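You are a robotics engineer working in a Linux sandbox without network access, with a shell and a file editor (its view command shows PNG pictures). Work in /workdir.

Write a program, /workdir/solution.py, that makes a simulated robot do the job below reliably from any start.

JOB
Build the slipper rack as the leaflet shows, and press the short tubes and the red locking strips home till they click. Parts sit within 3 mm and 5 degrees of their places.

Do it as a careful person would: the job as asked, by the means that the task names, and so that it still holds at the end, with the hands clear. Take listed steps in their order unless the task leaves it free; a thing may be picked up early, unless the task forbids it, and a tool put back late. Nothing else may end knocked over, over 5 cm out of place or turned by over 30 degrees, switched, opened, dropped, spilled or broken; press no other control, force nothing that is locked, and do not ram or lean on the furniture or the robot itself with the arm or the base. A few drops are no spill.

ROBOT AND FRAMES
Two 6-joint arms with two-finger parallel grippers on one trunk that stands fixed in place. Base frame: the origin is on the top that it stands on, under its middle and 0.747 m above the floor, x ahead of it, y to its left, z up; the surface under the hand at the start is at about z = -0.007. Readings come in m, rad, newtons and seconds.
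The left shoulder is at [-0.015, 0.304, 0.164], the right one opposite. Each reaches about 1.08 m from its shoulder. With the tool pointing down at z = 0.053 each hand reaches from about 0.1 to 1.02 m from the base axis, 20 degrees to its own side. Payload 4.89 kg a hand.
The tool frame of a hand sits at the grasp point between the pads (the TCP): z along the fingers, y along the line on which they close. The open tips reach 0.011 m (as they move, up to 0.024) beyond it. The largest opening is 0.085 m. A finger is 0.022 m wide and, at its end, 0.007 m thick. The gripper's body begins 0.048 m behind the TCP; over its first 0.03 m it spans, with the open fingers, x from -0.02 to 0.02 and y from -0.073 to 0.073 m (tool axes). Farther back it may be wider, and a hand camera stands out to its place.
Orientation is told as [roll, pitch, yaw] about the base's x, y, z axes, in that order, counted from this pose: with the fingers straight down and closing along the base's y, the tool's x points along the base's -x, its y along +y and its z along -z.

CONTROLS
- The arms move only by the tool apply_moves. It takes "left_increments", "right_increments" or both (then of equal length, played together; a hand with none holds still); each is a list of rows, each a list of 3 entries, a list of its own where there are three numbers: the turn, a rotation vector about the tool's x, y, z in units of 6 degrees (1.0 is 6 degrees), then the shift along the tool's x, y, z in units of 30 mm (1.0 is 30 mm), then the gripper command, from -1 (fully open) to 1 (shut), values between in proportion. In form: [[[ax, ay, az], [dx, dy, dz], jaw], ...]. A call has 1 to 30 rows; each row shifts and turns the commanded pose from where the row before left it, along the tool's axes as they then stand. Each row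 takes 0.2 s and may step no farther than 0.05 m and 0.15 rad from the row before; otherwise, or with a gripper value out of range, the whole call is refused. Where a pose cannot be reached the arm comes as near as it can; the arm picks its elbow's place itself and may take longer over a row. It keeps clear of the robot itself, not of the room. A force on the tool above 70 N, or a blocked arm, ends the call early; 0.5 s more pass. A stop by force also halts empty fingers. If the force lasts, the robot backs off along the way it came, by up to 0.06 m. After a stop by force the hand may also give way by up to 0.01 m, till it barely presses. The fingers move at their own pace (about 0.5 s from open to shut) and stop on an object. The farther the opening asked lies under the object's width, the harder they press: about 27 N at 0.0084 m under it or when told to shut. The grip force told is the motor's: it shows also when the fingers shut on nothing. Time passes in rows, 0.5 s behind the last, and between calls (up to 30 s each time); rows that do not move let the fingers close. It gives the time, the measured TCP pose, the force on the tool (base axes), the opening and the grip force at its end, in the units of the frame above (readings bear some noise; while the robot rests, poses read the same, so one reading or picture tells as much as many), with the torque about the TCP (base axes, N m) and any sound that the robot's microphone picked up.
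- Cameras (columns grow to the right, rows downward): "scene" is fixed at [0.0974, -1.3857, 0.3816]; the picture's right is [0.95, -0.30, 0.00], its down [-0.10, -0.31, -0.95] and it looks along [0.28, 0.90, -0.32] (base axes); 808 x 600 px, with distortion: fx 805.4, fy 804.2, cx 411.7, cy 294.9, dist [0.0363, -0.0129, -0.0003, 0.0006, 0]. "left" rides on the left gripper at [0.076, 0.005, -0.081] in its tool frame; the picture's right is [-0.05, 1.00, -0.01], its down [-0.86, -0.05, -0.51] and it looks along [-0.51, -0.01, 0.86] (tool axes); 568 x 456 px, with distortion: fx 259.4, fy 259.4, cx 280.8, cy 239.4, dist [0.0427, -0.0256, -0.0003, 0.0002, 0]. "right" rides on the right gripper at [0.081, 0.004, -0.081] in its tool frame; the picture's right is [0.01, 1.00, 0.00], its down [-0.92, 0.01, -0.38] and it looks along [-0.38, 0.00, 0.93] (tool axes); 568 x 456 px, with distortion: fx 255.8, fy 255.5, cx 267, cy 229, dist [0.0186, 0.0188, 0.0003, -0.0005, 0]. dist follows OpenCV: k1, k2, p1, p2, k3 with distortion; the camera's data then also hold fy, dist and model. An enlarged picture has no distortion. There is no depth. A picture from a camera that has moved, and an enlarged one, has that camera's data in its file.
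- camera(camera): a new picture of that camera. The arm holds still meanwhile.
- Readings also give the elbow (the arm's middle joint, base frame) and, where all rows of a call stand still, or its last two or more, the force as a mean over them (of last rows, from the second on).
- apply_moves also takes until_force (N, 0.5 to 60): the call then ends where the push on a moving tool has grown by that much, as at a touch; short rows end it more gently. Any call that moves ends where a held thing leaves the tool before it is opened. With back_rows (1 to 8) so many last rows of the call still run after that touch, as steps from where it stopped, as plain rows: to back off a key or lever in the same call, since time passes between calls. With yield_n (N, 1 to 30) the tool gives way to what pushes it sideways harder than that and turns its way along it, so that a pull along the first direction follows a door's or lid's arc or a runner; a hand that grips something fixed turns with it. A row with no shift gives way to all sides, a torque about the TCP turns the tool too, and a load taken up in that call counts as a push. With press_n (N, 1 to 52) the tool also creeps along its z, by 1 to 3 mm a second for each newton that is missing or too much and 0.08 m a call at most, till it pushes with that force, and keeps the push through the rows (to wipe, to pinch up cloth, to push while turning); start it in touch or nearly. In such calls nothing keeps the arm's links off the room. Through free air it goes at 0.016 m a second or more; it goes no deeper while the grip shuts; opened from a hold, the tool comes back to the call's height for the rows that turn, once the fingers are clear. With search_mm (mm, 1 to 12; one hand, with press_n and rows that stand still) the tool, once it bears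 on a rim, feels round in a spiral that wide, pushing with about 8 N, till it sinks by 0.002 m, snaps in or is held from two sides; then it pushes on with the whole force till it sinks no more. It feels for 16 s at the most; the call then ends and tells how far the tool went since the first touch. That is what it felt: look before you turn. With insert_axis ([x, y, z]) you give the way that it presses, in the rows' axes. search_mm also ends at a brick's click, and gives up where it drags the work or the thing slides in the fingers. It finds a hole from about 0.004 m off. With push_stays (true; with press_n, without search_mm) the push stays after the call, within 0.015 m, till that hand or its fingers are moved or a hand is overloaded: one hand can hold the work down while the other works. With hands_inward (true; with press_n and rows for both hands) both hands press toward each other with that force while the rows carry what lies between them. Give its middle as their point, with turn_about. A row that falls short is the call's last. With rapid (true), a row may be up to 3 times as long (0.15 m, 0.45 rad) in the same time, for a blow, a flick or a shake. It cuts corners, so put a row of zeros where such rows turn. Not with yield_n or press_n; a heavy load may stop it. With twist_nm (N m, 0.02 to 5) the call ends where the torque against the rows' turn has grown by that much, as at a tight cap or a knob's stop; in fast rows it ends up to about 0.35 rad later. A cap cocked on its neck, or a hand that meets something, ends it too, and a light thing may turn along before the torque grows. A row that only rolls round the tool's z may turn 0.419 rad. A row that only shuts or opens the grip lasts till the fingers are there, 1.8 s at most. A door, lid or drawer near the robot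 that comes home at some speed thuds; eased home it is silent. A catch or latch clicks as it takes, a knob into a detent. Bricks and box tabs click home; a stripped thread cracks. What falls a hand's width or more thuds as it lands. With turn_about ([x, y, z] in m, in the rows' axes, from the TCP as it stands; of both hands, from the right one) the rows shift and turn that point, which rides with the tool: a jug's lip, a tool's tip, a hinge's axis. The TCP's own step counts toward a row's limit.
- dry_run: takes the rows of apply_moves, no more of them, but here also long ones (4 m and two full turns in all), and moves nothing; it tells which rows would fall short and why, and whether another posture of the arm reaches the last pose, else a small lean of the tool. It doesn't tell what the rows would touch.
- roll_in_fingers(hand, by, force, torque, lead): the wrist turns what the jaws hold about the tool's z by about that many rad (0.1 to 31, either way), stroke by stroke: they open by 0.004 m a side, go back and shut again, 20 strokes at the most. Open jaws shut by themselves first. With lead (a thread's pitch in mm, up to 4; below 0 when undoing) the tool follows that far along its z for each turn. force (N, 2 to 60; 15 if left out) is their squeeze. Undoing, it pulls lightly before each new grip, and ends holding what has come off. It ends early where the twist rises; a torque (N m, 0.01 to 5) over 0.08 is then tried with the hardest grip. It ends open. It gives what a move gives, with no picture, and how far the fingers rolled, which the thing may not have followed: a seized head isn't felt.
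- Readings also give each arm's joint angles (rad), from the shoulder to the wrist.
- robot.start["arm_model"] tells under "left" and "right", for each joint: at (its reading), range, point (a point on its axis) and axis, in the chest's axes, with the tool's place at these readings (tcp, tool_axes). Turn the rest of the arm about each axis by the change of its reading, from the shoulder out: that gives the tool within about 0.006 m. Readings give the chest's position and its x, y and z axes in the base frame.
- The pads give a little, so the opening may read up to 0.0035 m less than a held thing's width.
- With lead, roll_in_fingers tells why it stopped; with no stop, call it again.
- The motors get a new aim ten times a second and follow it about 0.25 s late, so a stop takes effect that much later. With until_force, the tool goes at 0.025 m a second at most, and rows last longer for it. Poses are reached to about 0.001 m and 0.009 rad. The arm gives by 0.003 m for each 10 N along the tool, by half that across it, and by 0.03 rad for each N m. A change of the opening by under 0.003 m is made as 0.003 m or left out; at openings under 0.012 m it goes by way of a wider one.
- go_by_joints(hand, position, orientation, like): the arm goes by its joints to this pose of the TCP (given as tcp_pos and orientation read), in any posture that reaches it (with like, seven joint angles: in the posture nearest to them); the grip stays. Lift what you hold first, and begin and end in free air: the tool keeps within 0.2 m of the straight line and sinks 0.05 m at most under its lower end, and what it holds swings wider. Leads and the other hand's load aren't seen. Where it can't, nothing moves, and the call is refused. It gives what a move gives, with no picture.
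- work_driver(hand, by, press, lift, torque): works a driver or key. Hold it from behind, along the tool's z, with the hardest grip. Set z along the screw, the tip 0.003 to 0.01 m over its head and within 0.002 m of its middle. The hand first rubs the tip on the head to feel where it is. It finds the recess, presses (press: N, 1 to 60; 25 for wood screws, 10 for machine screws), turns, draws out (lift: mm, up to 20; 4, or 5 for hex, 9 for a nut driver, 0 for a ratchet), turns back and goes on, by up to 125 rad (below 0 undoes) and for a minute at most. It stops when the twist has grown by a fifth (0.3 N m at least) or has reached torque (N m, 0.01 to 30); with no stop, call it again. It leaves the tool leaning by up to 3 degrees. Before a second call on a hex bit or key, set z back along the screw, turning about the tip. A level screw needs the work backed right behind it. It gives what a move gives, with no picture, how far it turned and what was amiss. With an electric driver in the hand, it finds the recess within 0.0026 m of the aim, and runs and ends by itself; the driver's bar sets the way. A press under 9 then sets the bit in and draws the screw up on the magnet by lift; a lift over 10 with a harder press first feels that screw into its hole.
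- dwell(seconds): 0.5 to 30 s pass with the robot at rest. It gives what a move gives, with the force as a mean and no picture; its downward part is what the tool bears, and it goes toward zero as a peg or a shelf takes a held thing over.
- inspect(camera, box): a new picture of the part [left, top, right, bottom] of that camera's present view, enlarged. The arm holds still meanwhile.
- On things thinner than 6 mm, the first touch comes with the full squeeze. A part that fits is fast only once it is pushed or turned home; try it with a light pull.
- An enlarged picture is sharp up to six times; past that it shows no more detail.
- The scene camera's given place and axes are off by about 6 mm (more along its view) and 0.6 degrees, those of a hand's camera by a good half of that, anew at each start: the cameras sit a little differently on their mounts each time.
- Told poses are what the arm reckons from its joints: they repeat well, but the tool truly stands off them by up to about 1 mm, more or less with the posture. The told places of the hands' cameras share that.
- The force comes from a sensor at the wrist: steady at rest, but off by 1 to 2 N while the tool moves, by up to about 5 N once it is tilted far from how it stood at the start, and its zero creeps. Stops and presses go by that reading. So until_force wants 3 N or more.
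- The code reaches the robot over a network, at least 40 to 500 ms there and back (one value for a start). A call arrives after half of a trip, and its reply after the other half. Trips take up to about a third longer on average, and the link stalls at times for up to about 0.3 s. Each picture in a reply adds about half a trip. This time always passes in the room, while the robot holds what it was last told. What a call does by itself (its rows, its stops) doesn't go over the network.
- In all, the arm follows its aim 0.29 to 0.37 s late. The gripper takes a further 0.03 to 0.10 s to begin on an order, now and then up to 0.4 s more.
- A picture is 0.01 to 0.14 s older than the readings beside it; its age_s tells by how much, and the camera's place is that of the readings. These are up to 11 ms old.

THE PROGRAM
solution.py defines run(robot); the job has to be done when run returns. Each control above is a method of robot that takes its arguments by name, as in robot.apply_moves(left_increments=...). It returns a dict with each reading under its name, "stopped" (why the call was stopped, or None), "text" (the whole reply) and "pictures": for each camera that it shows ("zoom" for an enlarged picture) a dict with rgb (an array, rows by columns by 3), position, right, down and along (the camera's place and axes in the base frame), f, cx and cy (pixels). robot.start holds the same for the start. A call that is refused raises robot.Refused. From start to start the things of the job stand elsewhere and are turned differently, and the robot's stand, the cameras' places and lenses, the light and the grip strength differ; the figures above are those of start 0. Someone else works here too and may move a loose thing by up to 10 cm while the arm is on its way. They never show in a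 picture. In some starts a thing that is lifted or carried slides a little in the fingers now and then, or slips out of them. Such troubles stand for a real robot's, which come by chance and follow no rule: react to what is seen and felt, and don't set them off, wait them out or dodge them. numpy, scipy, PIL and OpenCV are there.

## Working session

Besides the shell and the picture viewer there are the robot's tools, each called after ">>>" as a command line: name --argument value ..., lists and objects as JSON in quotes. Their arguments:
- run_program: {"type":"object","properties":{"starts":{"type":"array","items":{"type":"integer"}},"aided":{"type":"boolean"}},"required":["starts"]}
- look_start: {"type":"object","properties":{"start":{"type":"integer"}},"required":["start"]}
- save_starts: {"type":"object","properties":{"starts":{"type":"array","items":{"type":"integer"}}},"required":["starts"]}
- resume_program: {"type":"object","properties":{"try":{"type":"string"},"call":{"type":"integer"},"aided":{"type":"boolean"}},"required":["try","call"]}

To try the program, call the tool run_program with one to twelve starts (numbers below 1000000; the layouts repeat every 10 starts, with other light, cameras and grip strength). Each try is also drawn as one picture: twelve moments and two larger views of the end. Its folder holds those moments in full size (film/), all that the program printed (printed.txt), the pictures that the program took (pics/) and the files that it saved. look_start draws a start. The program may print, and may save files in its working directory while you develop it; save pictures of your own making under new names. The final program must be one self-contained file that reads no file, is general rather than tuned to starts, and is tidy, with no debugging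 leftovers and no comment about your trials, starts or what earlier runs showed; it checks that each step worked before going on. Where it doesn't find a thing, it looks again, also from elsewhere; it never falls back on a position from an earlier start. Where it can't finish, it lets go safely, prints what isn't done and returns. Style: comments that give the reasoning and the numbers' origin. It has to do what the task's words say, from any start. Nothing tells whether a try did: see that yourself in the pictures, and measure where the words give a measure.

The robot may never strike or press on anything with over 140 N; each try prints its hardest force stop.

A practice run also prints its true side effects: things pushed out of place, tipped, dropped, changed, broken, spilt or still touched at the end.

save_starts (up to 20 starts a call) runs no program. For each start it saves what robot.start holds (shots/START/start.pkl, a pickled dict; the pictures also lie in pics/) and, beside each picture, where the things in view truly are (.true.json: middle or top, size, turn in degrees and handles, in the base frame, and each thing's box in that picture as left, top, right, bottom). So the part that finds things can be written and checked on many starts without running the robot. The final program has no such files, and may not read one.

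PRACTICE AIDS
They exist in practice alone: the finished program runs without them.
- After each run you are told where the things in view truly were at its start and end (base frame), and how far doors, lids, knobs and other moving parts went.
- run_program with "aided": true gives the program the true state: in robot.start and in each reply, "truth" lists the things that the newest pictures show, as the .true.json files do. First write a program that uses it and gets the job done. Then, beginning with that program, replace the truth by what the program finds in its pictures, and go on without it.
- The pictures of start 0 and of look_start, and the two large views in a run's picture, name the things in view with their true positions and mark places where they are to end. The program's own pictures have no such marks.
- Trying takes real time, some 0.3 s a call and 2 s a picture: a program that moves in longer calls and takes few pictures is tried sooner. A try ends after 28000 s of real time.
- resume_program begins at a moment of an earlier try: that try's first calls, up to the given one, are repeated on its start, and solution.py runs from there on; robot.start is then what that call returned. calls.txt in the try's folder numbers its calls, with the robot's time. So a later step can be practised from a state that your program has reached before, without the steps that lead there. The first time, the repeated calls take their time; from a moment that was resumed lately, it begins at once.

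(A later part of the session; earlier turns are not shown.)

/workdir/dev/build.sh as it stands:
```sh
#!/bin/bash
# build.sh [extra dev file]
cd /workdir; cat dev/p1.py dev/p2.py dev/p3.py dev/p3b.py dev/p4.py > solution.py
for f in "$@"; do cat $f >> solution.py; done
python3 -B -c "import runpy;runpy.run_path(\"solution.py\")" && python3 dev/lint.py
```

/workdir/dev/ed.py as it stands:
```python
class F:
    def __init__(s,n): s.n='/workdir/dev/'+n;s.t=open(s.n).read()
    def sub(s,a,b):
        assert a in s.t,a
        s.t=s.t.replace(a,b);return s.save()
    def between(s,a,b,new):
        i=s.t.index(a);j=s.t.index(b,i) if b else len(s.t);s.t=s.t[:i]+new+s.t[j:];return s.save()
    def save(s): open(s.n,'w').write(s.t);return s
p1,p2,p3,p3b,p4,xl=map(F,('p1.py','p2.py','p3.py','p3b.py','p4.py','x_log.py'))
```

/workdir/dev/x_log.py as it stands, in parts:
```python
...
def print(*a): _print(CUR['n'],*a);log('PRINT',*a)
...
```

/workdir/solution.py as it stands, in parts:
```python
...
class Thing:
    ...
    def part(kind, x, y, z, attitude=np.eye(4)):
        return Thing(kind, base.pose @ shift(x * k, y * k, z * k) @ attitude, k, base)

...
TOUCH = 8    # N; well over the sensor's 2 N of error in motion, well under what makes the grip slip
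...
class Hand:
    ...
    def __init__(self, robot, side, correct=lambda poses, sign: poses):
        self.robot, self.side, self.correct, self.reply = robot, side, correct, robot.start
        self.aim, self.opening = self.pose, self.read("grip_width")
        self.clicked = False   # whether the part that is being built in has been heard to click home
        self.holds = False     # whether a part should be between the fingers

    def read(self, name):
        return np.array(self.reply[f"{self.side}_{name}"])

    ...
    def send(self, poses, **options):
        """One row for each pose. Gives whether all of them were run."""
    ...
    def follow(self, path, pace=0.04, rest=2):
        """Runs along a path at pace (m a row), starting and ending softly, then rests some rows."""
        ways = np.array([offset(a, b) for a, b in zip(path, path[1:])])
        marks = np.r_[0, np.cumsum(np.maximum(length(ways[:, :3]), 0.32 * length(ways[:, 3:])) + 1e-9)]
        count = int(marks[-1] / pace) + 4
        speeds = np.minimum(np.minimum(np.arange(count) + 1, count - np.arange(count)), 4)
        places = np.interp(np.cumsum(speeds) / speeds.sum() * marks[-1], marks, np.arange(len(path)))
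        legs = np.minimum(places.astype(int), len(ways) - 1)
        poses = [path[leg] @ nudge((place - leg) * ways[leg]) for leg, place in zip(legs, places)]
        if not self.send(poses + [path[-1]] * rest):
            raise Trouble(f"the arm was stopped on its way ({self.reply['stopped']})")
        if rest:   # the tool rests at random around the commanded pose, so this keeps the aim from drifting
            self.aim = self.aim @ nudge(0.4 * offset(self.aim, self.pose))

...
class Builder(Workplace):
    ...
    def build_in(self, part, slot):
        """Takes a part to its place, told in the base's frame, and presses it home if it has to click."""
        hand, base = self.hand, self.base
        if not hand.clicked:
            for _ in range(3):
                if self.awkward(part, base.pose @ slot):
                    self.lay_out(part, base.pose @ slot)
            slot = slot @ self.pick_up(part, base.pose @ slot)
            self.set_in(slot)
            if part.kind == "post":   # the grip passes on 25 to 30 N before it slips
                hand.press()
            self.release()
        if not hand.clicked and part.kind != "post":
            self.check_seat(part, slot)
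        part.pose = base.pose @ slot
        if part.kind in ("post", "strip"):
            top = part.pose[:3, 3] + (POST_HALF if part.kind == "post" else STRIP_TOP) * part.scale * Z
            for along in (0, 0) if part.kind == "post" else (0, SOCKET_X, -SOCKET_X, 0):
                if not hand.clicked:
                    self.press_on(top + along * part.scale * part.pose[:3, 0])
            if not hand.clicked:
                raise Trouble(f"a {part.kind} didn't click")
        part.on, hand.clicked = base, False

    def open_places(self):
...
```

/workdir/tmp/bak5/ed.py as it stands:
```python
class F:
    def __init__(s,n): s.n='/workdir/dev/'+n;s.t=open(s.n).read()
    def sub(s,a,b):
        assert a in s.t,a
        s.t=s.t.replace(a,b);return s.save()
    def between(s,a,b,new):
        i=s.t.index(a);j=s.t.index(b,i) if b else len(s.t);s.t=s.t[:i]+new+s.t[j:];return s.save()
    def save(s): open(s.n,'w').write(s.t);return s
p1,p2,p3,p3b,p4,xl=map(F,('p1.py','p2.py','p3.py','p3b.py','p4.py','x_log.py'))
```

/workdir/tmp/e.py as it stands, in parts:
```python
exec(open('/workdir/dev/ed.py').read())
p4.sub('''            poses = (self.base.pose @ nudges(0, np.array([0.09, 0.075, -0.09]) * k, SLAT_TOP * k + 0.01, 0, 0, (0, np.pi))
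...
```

```bash
cd /workdir; ls runs/043_start64 runs/044_start64; cat dev/lg.py; cat dev/resume.py; wc -l runs/043_start64/calls.txt; sed -n 118,190p runs/043_start64/calls.txt | cut -c1-150
```

```text
runs/043_start64:
calls.txt
film
film.png
log.pkl
log.txt
pics
printed.txt
solution.py

runs/044_start64:
calls.txt
film
film.png
log.pkl
log.txt
pics
printed.txt
solution.py
# lg.py run from to : compact log (of several track fits on one picture only the best is shown)
import sys,re
L=open(f'/workdir/runs/{sys.argv[1]}/log.txt').read().splitlines();a,b=int(sys.argv[2]),int(sys.argv[3]) if len(sys.argv)>3 else 9999
out=[]
for l in L:
    n=l.split()[0] if l.split() else ''
    if not n.isdigit() or not a<=int(n)<=b: continue
    l=re.sub(r' +',' ',l).replace('TRUE-ERR','E').replace('[ ','[').replace(' ]',']')
    m=re.match(r' ?(\d+ fit \w+ \w+) \[([\d.]+)',l)
    if m and out and out[-1][0]==m[1]:
        if float(m[2])>out[-1][1]: out[-1]=(m[1],float(m[2]),l)
    else: out.append((m[1],float(m[2]),l) if m else (None,0,re.sub(r' T \[.*?\]','',l)))
print('\n'.join(o[2][:230] for o in out))
# resume.py run call  -> builds solution.py that goes on from the saved state
import pickle,sys,os,base64
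L=pickle.load(open(f'/workdir/runs/{sys.argv[1]}/log.pkl','rb'))
if len(sys.argv)<3: print(list(L['state']));sys.exit()
n=int(sys.argv[2])
for t,t0 in zip(L['state'][n]['things'],L['state'][min(L['state'])]['things']): t.setdefault('home',t0['pose'])
open('/workdir/tmp/x_res.py','w').write(f'''
import base64
_S=pickle.loads(base64.b64decode({base64.b64encode(pickle.dumps(L['state'][n]))!r}));CUR['n']={n}
def _init(self,robot):
    self.droop=DROOP;self.__dict__.update(_S['d']);self.robot=robot;self.hand=Hand.__new__(Hand);self.hand.__dict__.update(_S['hand']);self.hand.robot=robot
    self.hand.reply=_S.get('reply') or robot.start
    self.arm=Arm.__new__(Arm);self.arm.shoulder=_S['shoulder'];self.arm.camera=_S['d']['camera'] if 'camera' in _S['d'] else _S['camera']
    self.arm.mount=_S['mount'];self.arm.zeros=_S.get('zeros',np.zeros(4));self.hand.correct=self.arm.correct;self.arm.cast=_S.get('cast',.03);self.things=[object.__new__(Clutter if t['kind']=='clutter' else Thing) for t in _S['things']]
    for t,d in zip(self.things,_S['things']): t.channel=CHANNEL.get(d['kind'],'red');t.__dict__.update(d);t.on=None if d['on'] is None else self.things[d['on']]
    self.fallen=None if _S.get('fallen') is None else (self.things[_S['fallen'][0]],_S['fallen'][1]);self.base=self.things[0];self.load=None if _S['load'] is None else self.things[_S['load']]
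    globals().get('DROPPED',[]).extend(t for t in self.things if t.on is None and (t.kind in RODS or length(offset(t.home,t.pose))>.02) or self.fallen and t is self.fallen[0] or t is self.load)
    if 'right_tcp_pos' not in self.hand.reply: self.hand.send([self.hand.aim])
_init0=Builder.__init__
Builder.__init__=_init;Builder.survey=lambda self:None
def park_left(robot): pass
''')
os.system('/workdir/dev/build.sh dev/x_log.py tmp/x_res.py '+' '.join(sys.argv[3:]))
429 runs/043_start64/calls.txt
118 220.8 s apply_moves
119 220.9 s dry_run
120 224.6 s apply_moves
121 224.7 s camera
122 224.9 s inspect
123 225.0 s dry_run
124 227.8 s apply_moves
125 227.8 s camera
126 228.0 s inspect
127 233.0 s dry_run
128 235.6 s apply_moves
129 235.6 s camera
130 235.8 s inspect
131 235.9 s dry_run
132 238.4 s apply_moves
133 238.5 s camera
134 238.6 s inspect
135 240.1 s dry_run
136 240.2 s dry_run
137 240.3 s dry_run
138 243.2 s apply_moves
139 243.3 s camera
140 247.1 s apply_moves
141 248.4 s apply_moves
142 250.6 s apply_moves
143 250.7 s dry_run
144 257.4 s apply_moves
145 258.7 s apply_moves
146 261.5 s apply_moves
147 262.1 s apply_moves
148 262.2 s dry_run
149 263.4 s apply_moves
150 263.5 s dry_run
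151 264.5 s apply_moves
152 264.6 s dry_run
153 265.8 s apply_moves
154 265.9 s dry_run
155 267.2 s apply_moves
156 267.3 s dry_run
157 268.4 s apply_moves
158 269.0 s dry_run
159 270.0 s apply_moves
160 270.1 s dry_run
161 275.5 s apply_moves
162 275.6 s camera
163 275.7 s inspect
164 275.8 s dry_run
165 278.6 s apply_moves
166 278.6 s camera
167 278.8 s inspect
168 283.6 s dry_run
169 286.5 s apply_moves
170 286.6 s camera
171 286.7 s inspect
172 286.9 s dry_run
173 289.4 s apply_moves
174 289.5 s camera
175 289.6 s inspect
176 289.8 s dry_run
177 292.4 s apply_moves
178 292.4 s camera
179 292.6 s inspect
180 292.7 s dry_run
181 295.3 s apply_moves
182 295.3 s camera
183 295.5 s inspect
184 295.7 s dry_run
185 298.2 s apply_moves
186 298.3 s camera
187 298.4 s inspect
188 298.6 s dry_run
189 301.1 s apply_moves
190 301.2 s camera
```

```bash
cd /workdir; python3 dev/lg.py 043_start64 120 330 | grep -v " fit " | cut -c1-170 | head -90; ls runs/043_start64/pics | tr '\n' ' ' | sed 's/[0-9]*_[a-z]*.json//g' | cut -c1-1500
```

```text
126 truly [('[308.0 -929.0 -3.0]', 0)]
134 find strip True 1.70 [307.1 -928.6 -8.1] | 1.70 [307.1 -928.6 -8.1] | 1.70 [307.1 -928.6 -8.2] | 1.61 [305.1 -929.2 -7.3]
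134 close 130 1.49 [0.94 0.58] [308.6 -928.2 -7.1] E [-0.1 0.6 1.7]
134 locate strip None [-16.3 76.9 0.0 0.0 -0.0 -414.0] E [0.6 0.8 0.5]
134 LAB round 3 roll 0 E [0.6 0.8 0.5]
136 hold [-26.3 0.0 25.5] stance [[-1.36, 0.52, 0.1, 0.0, 1.57, -0.05], [-0.9, 0.27, 0.26, -0.0, 1.57, -0.84]]
140 mv [300.2 -903.5 15.9] F [-0.1 -0.3 0.9] w [34.8] 
146 mv [241.8 -951.4 47.7] F [-12.2 -19.6 13.3] w [69.6] row 1 : the force on
147 mv [232.9 -950.1 45.9] F [-29. -10.5 -14.5] w [75.6] row 1 : the force on
147 PRINT the arm was stopped on its way (stopped in row 1 (right hand): the force on the tool passed its limit at 99 N (the readings are from after the stop); the comman
149 mv [221.2 -948.8 42.6] F [-21.8 -2.4 -23.8] w [69.2] row 3 : the force on
149 PRINT the arm was stopped on its way (stopped in row 3 (right hand): the force on the tool passed its limit at 250 N (the readings are from after the stop); the comma
151 mv [219.2 -950.0 46.0] F [-14.9 -2.2 -13.6] w [81.6] row 3 : the force on
151 PRINT the arm was stopped on its way (stopped in row 3 (right hand): the force on the tool passed its limit at 142 N (the readings are from after the stop); the comma
153 mv [215.7 -952.6 46.3] F [-24.9 10.7 -39.3] w [74.8] row 3 : the force on
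153 PRINT the arm was stopped on its way (stopped in row 3 (right hand): the force on the tool passed its limit at 222 N (the readings are from after the stop); the comma
155 mv [200.7 -951.6 48.9] F [-18.1 4.4 -18.2] w [78.4] row 3 : the force on
155 PRINT the arm was stopped on its way (stopped in row 3 (right hand): the force on the tool passed its limit at 97 N (the readings are from after the stop); the comman
157 mv [197.0 -958.6 50.9] F [-24.5 20.9 -34.] w [78.4] row 3 : the force on
157 PRINT the arm was stopped on its way (stopped in row 3 (right hand): the force on the tool passed its limit at 210 N (the readings are from after the stop); the comma
159 mv [188.8 -958.7 49.8] F [-18.7 0.6 -17.3] w [80.8] row 3 : the force on
159 PRINT the arm was stopped on its way (stopped in row 3 (right hand): the force on the tool passed its limit at 96 N (the readings are from after the stop); the comman
167 truly []
191 find strip True 1.77 [190.1 -1005.4 -7.1] | 1.67 [189.8 -1005.4 -8.1] | 1.65 [192.4 -1004.5 -8.4] | 1.64 [192.4 -1004.5 -8.1]
191 close 171 1.11 [0.5 0.47] [189.4 -1005.6 -4.3] 
191 close 179 1.08 [0.52 0.37] [189.4 -1005.4 -4.1] 
191 close 187 1.79 [1. 1.] [192.3 -1004.6 -8.0] 
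191 locate strip None [43.1 -130.9 11.8 3121.8 174.8 1.5] 
191 LAB round 10 roll 2 
191 > lay_out strip [355.8 -548.1 156.6]
193 hold [96.3 -0.0 -12.8] stance [[-1.93, 0.28, -0.01, 0.81, 1.0, 2.65], [-1.22, 0.68, 0.17, -0.72, 2.16, 2.58]]
198 mv [158.8 -915.2 15.3] F [2.7 -1.1 1.1] w [35.2] 
200 > lay_over [214.4 -914.5 92.3]
204 mv [328.2 -965.8 135.1] F [0.6 -0.5 3.4] w [25.2] 
205 mv [371.7 -984.7 33.7] F [-0.4 -0.1 1.5] w [24.8] 
206 mv [372.8 -985.5 18.0] F [-1.1 0.3 1.4] w [24.8] 
210 mv [372.5 -985.4 17.2] F [-0.9 -0.1 0.9] w [24.8] row 11 : F by as muc
228 truly [('[281.0 -944.0 -3.0]', 0)]
236 find strip True 1.69 [279.3 -945.1 -9.0] | 0.99 [287.0 -802.9 9.2] | 0.99 [286.5 -814.3 6.5] | 0.62 [211.8 -914.0 -7.2]
236 close 232 1.59 [0.68 1.] [279.7 -944.3 -8.1] E [-1.2 -0.1 0.7]
236 locate strip None [-4.7 -0.2 -4.0 0.0 40.0 0.1] E [-1.3 -0.3 0.5]
236 LAB laid roll 0 E [-1.3 -0.3 0.5]
238 hold [-26.3 0.0 25.5] stance [[-1.45, 0.53, 0.1, 0.0, 1.57, -1.03], [-0.9, 0.27, 0.26, -0.0, 1.57, -0.84]]
242 mv [256.8 -933.1 15.9] F [0. 0.1 0.5] w [34.8] 
247 mv [260.0 -954.6 251.7] F [1.2 -0.4 -0.1] w [85.2] ['heard: thud'] 
247 LAB drop 0.57 [260.3 -955.2 252.9]
248 PRINT a part slipped out of the fingers
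256 truly [('[291.0 -924.0 -3.0]', 180)]
264 find strip True 1.67 [290.1 -924.4 -7.6] | 1.67 [290.2 -924.5 -7.8] | 1.67 [290.2 -924.5 -7.8] | 1.63 [290.2 -924.5 -7.9]
264 close 260 1.69 [0.98 0.89] [290.2 -924.1 -8.4] E [-0.8 -0.1 0.4] tilt 180
264 locate strip None [0.7 22.4 11.5 3136.0 105.6 -1.8] E [-0.8 -0.1 0.4] tilt 180
264 LAB round 11 roll 2 E [-0.8 -0.1 0.4] tilt 180
264 > lay_out strip [355.8 -548.1 156.6]
266 hold [96.3 -0.0 -12.8] stance [[-2.02, 0.38, -0.01, -0.12, 0.63, 1.42], [-1.22, 0.68, 0.17, -0.72, 2.16, 2.58]]
270 mv [200.7 -890.2 15.0] F [1.9 -0.6 1.2] w [34.8] 
272 > lay_over [214.4 -914.5 92.3]
276 mv [327.4 -965.3 135.8] F [0.4 -0.4 2.5] w [25.2] 
277 mv [370.7 -984.4 33.8] F [-1.1 0.3 2.] w [25.2] 
278 mv [371.9 -985.7 19.5] F [-0.9 0.3 2.] w [25.2] 
282 mv [371.1 -985.5 17.0] F [-0.6 0.3 1.4] w [25.2] row 11 : F by as muc
300 truly [('[286.0 -947.0 -3.0]', 0)]
308 find strip True 1.69 [284.3 -948.3 -8.8] | 1.08 [286.4 -802.3 10.2] | 1.07 [286.0 -813.5 7.2] | 0.58 [400.0 -815.7 -1.0]
308 close 304 1.59 [0.68 0.98] [284.8 -947.4 -8.0] E [-1.1 -0.2 0.8]
308 locate strip None [1.2 -1.0 -4.2 0.0 40.0 2.3] E [-1.2 -0.4 0.5]
308 LAB laid roll 0 E [-1.2 -0.4 0.5]
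310 hold [-26.3 0.0 25.5] stance [[-1.44, 0.54, 0.1, 0.0, 1.57, -1.02], [-0.9, 0.27, 0.26, -0.0, 1.57, -0.84]]
314 mv [261.3 -936.4 15.8] F [-0.3 0.2 0.8] w [34.8] 
321 LAB drop 1.17 [267.7 -938.8 112.0]
322 PRINT a part slipped out of the fingers
330 truly [('[278.0 -960.0 -3.0]', 180)]
 000_left.png  000_right.png  000_scene.png  006_right.png  010_right.png  013_right.png  017_right.png  020_right.png  024_right.png  028_right.png  033_right.png  036_right.png  051_right.png  059_right.png  065_right.png  077_right.png  078_zoom.png  081_right.png  082_zoom.png  086_right.png  087_zoom.png  090_right.png  091_zoom.png  097_right.png  112_right.png  113_zoom.png  116_right.png  117_zoom.png  121_right.png  122_zoom.png  125_right.png  126_zoom.png  131_right.png  143_right.png  144_zoom.png  147_right.png  148_zoom.png  152_right.png  153_zoom.png  156_right.png  157_zoom.png  162_right.png  188_right.png  189_zoom.png  192_right.png  193_zoom.png  196_right.png  197_zoom.png  200_right.png  201_zoom.png  205_right.png  206_zoom.png  209_right.png  210_zoom.png  213_right.png  214_zoom.png  217_right.png  218_zoom.png  225_right.png  245_right.png  246_zoom.png  249_right.png  250_zoom.png  254_right.png  255_zoom.png  258_right.png  259_zoom.png  262_right.png  263_zoom.png  266_right.png  267_zoom.png  273_right.png  284_right.png  285_zoom.png  288_right.png  289_zoom.png  292_right.png  293_zoom.png  296_right.png  297_zoom.png  302_right.png  322_right.png  323_zoom.png  326_right.png  327_zoom.png  331_right.png  332_zoom.png  335_right.png  336_zoom.png  339_right.png  340_zoom.png  343_right.png  344_zoom.png  349_right.png  362_right.png  363_zoom.png  366_right.png  367_zoom.png  371_right.png  372_zoom.png  375_right.png  376_zoom.png  381_right.
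```

```bash
cd /workdir; python3 - <<'E'
exec(open('dev/ed.py').read())
p3.sub('''        self.holds = False     # whether a part should be between the fingers
''','''        self.holds = False     # whether a part should be between the fingers
        self.wary = False      # whether it has met something unseen, and so has to feel its way
''')
p3.sub('''        if not self.send(poses + [path[-1]] * rest):
            raise''','''        if not self.send(poses + [path[-1]] * rest, **{"until_force": 3 * TOUCH} if self.wary else {}):
            self.wary = True
            if not self.holds:   # it may be the fingers' own motion that presses
                self.opening = self.read("grip_width")
            raise''')
p4.sub("        part.on, hand.clicked = base, False\n","        part.on, hand.clicked, hand.wary = base, False, False\n")
E
printf 'def run(robot):\n    print("noop")\n    raise RuntimeError("no-op probe")\n' > solution.py
```

```text
(no output)
```

>>> resume_program --try "043_start64" --call 142

```text
start 64: the program crashed; ended at 251 s after 0 calls; force stops 0; side effects: rack strip is still touched; picture: runs/045_start64/film.png
truly, at the start (base frame, m): slipper rack base middle [0.293, -0.43, 0.01], turned -85.0 degrees; side bar middle [0.245, -0.705, 0.011], turned -88.0 degrees; side bar middle [0.247, -0.75, 0.011], turned -90.0 degrees; long tube middle [0.386, -0.051, 0.008], turned 178.0 degrees; long tube middle [0.385, -0.091, 0.008], turned 178.0 degrees; long tube middle [0.384, -0.134, 0.008], turned 178.0 degrees; long tube middle [0.383, -0.173, 0.008], turned 178.0 degrees; long tube middle [0.382, -0.213, 0.008], turned 178.0 degrees; short tube middle [0.219, -0.648, 0.064], turned 130.0 degrees;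 short tube middle [0.264, -0.646, 0.064], turned 6.0 degrees; short tube middle [0.308, -0.644, 0.064], turned -36.0 degrees; short tube middle [0.353, -0.642, 0.064], turned -161.0 degrees; locking strip middle [0.287, -0.812, -0.003], turned -92.0 degrees; locking strip middle [0.286, -0.946, -0.003], turned -114.0 degrees; shoe cleaner spray middle [0.559, -0.994, 0.104], turned -71.0 degrees; shine brush middle [0.33, 0.039, 0.014], turned 21.0 degrees
truly, at the end (base frame, m): slipper rack base middle [0.365, -0.415, 0.01], turned -94.0 degrees; side bar middle [0.245, -0.705, 0.011], turned -88.0 degrees; side bar middle [0.247, -0.75, 0.011], turned -90.0 degrees; long tube middle [0.386, -0.051, 0.008], turned 178.0 degrees; long tube middle [0.385, -0.091, 0.008], turned 178.0 degrees; long tube middle [0.384, -0.134, 0.008], turned 178.0 degrees; long tube middle [0.383, -0.173, 0.008], turned 178.0 degrees; long tube middle [0.382, -0.213, 0.008], turned 178.0 degrees; short tube middle [0.219, -0.648, 0.064], turned 130.0 degrees; short tube middle [0.264, -0.646, 0.064], turned 6.0 degrees; short tube middle [0.308, -0.644, 0.064], turned -36.0 degrees; short tube middle [0.353, -0.642, 0.064], turned -161.0 degrees; locking strip middle [0.287, -0.812, -0.003], turned -92.0 degrees; locking strip middle [0.308, -0.929, 0.042], turned -165.0 degrees; tube holder middle [0.286, -0.645, 0.004], turned -87.0 degrees; brown mailer left lid wing middle [0.167, -1.129, -0.007], turned to 0.0 degrees (shut 90.0, open 0.0)
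truly, parts that move: brown mailer left lid wing turns from 90 (shut) to 0 (open) degrees: 0 at the start, 0 to 0 on the way, 0 at the end; brown mailer tuck flap turns from 90 (shut) to 0 (open) degrees: -0 at the start, -0 to -0 on the way, -0 at the end
noop
Traceback (most recent call last):
  File "solution.py", line 3, in run
    raise RuntimeError("no-op probe")
RuntimeError: no-op probe
```

>>> resume_program --try "043_start64" --call 159

```text
start 64: the program crashed; ended at 270 s after 0 calls; force stops 1, the hardest at 96 N; side effects: the hand isn't clear of rack strip; picture: runs/046_start64/film.png
truly, at the start (base frame, m): slipper rack base middle [0.293, -0.43, 0.01], turned -85.0 degrees; side bar middle [0.245, -0.705, 0.011], turned -88.0 degrees; side bar middle [0.247, -0.75, 0.011], turned -90.0 degrees; long tube middle [0.386, -0.051, 0.008], turned 178.0 degrees; long tube middle [0.385, -0.091, 0.008], turned 178.0 degrees; long tube middle [0.384, -0.134, 0.008], turned 178.0 degrees; long tube middle [0.383, -0.173, 0.008], turned 178.0 degrees; long tube middle [0.382, -0.213, 0.008], turned 178.0 degrees; short tube middle [0.219, -0.648, 0.064], turned 130.0 degrees; short tube middle [0.264, -0.646, 0.064], turned 6.0 degrees; short tube middle [0.308, -0.644, 0.064], turned -36.0 degrees; short tube middle [0.353, -0.642, 0.064], turned -161.0 degrees; locking strip middle [0.287, -0.812, -0.003], turned -92.0 degrees; locking strip middle [0.286, -0.946, -0.003], turned -114.0 degrees; shoe cleaner spray middle [0.559, -0.994, 0.104], turned -71.0 degrees; shine brush middle [0.33, 0.039, 0.014], turned 21.0 degrees
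truly, at the end (base frame, m): slipper rack base middle [0.365, -0.415, 0.01], turned -94.0 degrees; side bar middle [0.245, -0.705, 0.011], turned -88.0 degrees; side bar middle [0.247, -0.75, 0.011], turned -90.0 degrees; long tube middle [0.386, -0.051, 0.008], turned 178.0 degrees; long tube middle [0.385, -0.091, 0.008], turned 178.0 degrees; long tube middle [0.384, -0.134, 0.008], turned 178.0 degrees; long tube middle [0.383, -0.173, 0.008], turned 178.0 degrees; long tube middle [0.382, -0.213, 0.008], turned 178.0 degrees; short tube middle [0.219, -0.648, 0.064], turned 130.0 degrees; short tube middle [0.264, -0.646, 0.064], turned 6.0 degrees; short tube middle [0.308, -0.644, 0.064], turned -36.0 degrees; short tube middle [0.353, -0.642, 0.064], turned -161.0 degrees; locking strip middle [0.287, -0.812, -0.003], turned -92.0 degrees; locking strip middle [0.194, -1.004, -0.003], turned 21.0 degrees; brown mailer left lid wing middle [0.167, -1.129, -0.007], turned to 0.0 degrees (shut 90.0, open 0.0); washing-up liquid middle [0.011, -0.916, 0.104], turned -81.0 degrees
truly, parts that move: brown mailer left lid wing turns from 90 (shut) to 0 (open) degrees: 0 at the start, 0 to 0 on the way, 0 at the end
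noop
Traceback (most recent call last):
  File "solution.py", line 3, in run
    raise RuntimeError("no-op probe")
RuntimeError: no-op probe
```

```bash
cd /workdir; cat > solution.py <<'E'
def run(robot):
    r=robot.camera(camera="scene")
    print([(t['name'],t['centre'],t.get('turn'),{k:v for k,v in t.items() if 'yaw' in k or 'deg' in k}) for t in r['truth'] if 'spray' in t['name']])
    raise RuntimeError("no-op probe")
E
```

```text
(no output)
```

>>> resume_program --try "043_start64" --call 159 --aided true

```text
start 64: the program crashed; ended at 270 s after 1 calls; force stops 1, the hardest at 96 N; side effects: the hand isn't clear of rack strip; picture: runs/047_start64/film.png
truly, at the start (base frame, m): slipper rack base middle [0.293, -0.43, 0.01], turned -85.0 degrees; side bar middle [0.245, -0.705, 0.011], turned -88.0 degrees; side bar middle [0.247, -0.75, 0.011], turned -90.0 degrees; long tube middle [0.386, -0.051, 0.008], turned 178.0 degrees; long tube middle [0.385, -0.091, 0.008], turned 178.0 degrees; long tube middle [0.384, -0.134, 0.008], turned 178.0 degrees; long tube middle [0.383, -0.173, 0.008], turned 178.0 degrees; long tube middle [0.382, -0.213, 0.008], turned 178.0 degrees; short tube middle [0.219, -0.648, 0.064], turned 130.0 degrees; short tube middle [0.264, -0.646, 0.064], turned 6.0 degrees; short tube middle [0.308, -0.644, 0.064], turned -36.0 degrees; short tube middle [0.353, -0.642, 0.064], turned -161.0 degrees; locking strip middle [0.287, -0.812, -0.003], turned -92.0 degrees; locking strip middle [0.286, -0.946, -0.003], turned -114.0 degrees; shoe cleaner spray middle [0.559, -0.994, 0.104], turned -71.0 degrees; shine brush middle [0.33, 0.039, 0.014], turned 21.0 degrees
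truly, at the end (base frame, m): slipper rack base middle [0.365, -0.415, 0.01], turned -94.0 degrees; side bar middle [0.245, -0.705, 0.011], turned -88.0 degrees; side bar middle [0.247, -0.75, 0.011], turned -90.0 degrees; long tube middle [0.386, -0.051, 0.008], turned 178.0 degrees; long tube middle [0.385, -0.091, 0.008], turned 178.0 degrees; long tube middle [0.384, -0.134, 0.008], turned 178.0 degrees; long tube middle [0.383, -0.173, 0.008], turned 178.0 degrees; long tube middle [0.382, -0.213, 0.008], turned 178.0 degrees; short tube middle [0.219, -0.648, 0.064], turned 130.0 degrees; short tube middle [0.264, -0.646, 0.064], turned 6.0 degrees; short tube middle [0.308, -0.644, 0.064], turned -36.0 degrees; short tube middle [0.353, -0.642, 0.064], turned -161.0 degrees; locking strip middle [0.287, -0.812, -0.003], turned -92.0 degrees; locking strip middle [0.194, -1.004, -0.003], turned 21.0 degrees; brown mailer left lid wing middle [0.167, -1.129, -0.007], turned to 0.0 degrees (shut 90.0, open 0.0); washing-up liquid middle [0.011, -0.916, 0.104], turned -81.0 degrees
truly, parts that move: brown mailer left lid wing turns from 90 (shut) to 0 (open) degrees: 0 at the start, 0 to 0 on the way, 0 at the end
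[]
Traceback (most recent call last):
  File "solution.py", line 4, in run
    raise RuntimeError("no-op probe")
RuntimeError: no-op probe
```

```bash
cd /workdir; cat > solution.py <<'E'
import numpy as np
from scipy.spatial.transform import Rotation as R
def run(robot):
    s=robot.dwell(seconds=0.5)
    M=R.from_euler('xyz',s['right_orientation']).as_matrix()@np.diag([-1,1,-1])
    print(s['right_tcp_pos'],s['right_orientation'])
    dz=0.42-s['right_tcp_pos'][2]
    jaw=float(np.clip(1-s['right_grip_width']/0.0425,-1,1)) if s['right_finger_force']<10 else 1
    robot.apply_moves(right_increments=[[[0,0,0],(M.T@[0,0,dz/20/0.03]).tolist(),jaw]]*20)
    robot.go_by_joints(hand='right',position=[0.42,-0.9,0.45],orientation=[0,0,0])
    r=robot.camera(camera="right")
    print([t for t in r['truth'] if 'spray' in t['name']])
    raise RuntimeError("no-op probe")
E
```

```text
(no output)
```

>>> resume_program --try "043_start64" --call 159 --aided true

```text
start 64: the program crashed; ended at 275 s after 4 calls; force stops 2, the hardest at 218 N; side effects: none; picture: runs/048_start64/film.png
truly, at the start (base frame, m): slipper rack base middle [0.293, -0.43, 0.01], turned -85.0 degrees; side bar middle [0.245, -0.705, 0.011], turned -88.0 degrees; side bar middle [0.247, -0.75, 0.011], turned -90.0 degrees; long tube middle [0.386, -0.051, 0.008], turned 178.0 degrees; long tube middle [0.385, -0.091, 0.008], turned 178.0 degrees; long tube middle [0.384, -0.134, 0.008], turned 178.0 degrees; long tube middle [0.383, -0.173, 0.008], turned 178.0 degrees; long tube middle [0.382, -0.213, 0.008], turned 178.0 degrees; short tube middle [0.219, -0.648, 0.064], turned 130.0 degrees; short tube middle [0.264, -0.646, 0.064], turned 6.0 degrees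; short tube middle [0.308, -0.644, 0.064], turned -36.0 degrees; short tube middle [0.353, -0.642, 0.064], turned -161.0 degrees; locking strip middle [0.287, -0.812, -0.003], turned -92.0 degrees; locking strip middle [0.286, -0.946, -0.003], turned -114.0 degrees; shoe cleaner spray middle [0.559, -0.994, 0.104], turned -71.0 degrees; shine brush middle [0.33, 0.039, 0.014], turned 21.0 degrees
truly, at the end (base frame, m): slipper rack base middle [0.365, -0.415, 0.01], turned -94.0 degrees; side bar middle [0.245, -0.705, 0.011], turned -88.0 degrees; side bar middle [0.247, -0.75, 0.011], turned -90.0 degrees; long tube middle [0.386, -0.051, 0.008], turned 178.0 degrees; long tube middle [0.385, -0.091, 0.008], turned 178.0 degrees; long tube middle [0.384, -0.134, 0.008], turned 178.0 degrees; long tube middle [0.383, -0.173, 0.008], turned 178.0 degrees; long tube middle [0.382, -0.213, 0.008], turned 178.0 degrees; short tube middle [0.219, -0.648, 0.064], turned 130.0 degrees; short tube middle [0.264, -0.646, 0.064], turned 6.0 degrees; short tube middle [0.308, -0.644, 0.064], turned -36.0 degrees; short tube middle [0.353, -0.642, 0.064], turned -161.0 degrees; locking strip middle [0.287, -0.812, -0.003], turned -92.0 degrees; locking strip middle [0.181, -1.011, -0.003], turned 27.0 degrees; kitchen roll middle [0.565, 0.12, 0.106], turned 177.0 degrees; leaflet middle [0.651, 0.416, 0.124], turned -95.0 degrees
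truly, parts that move: brown mailer left lid wing turns from 90 (shut) to 0 (open) degrees: 0 at the start, 0 to 0 on the way, 0 at the end
[0.1892, -0.9623, 0.0522] [-1.293, 0.23, -1.491]
[]
Traceback (most recent call last):
  File "solution.py", line 13, in run
    raise RuntimeError("no-op probe")
RuntimeError: no-op probe
```

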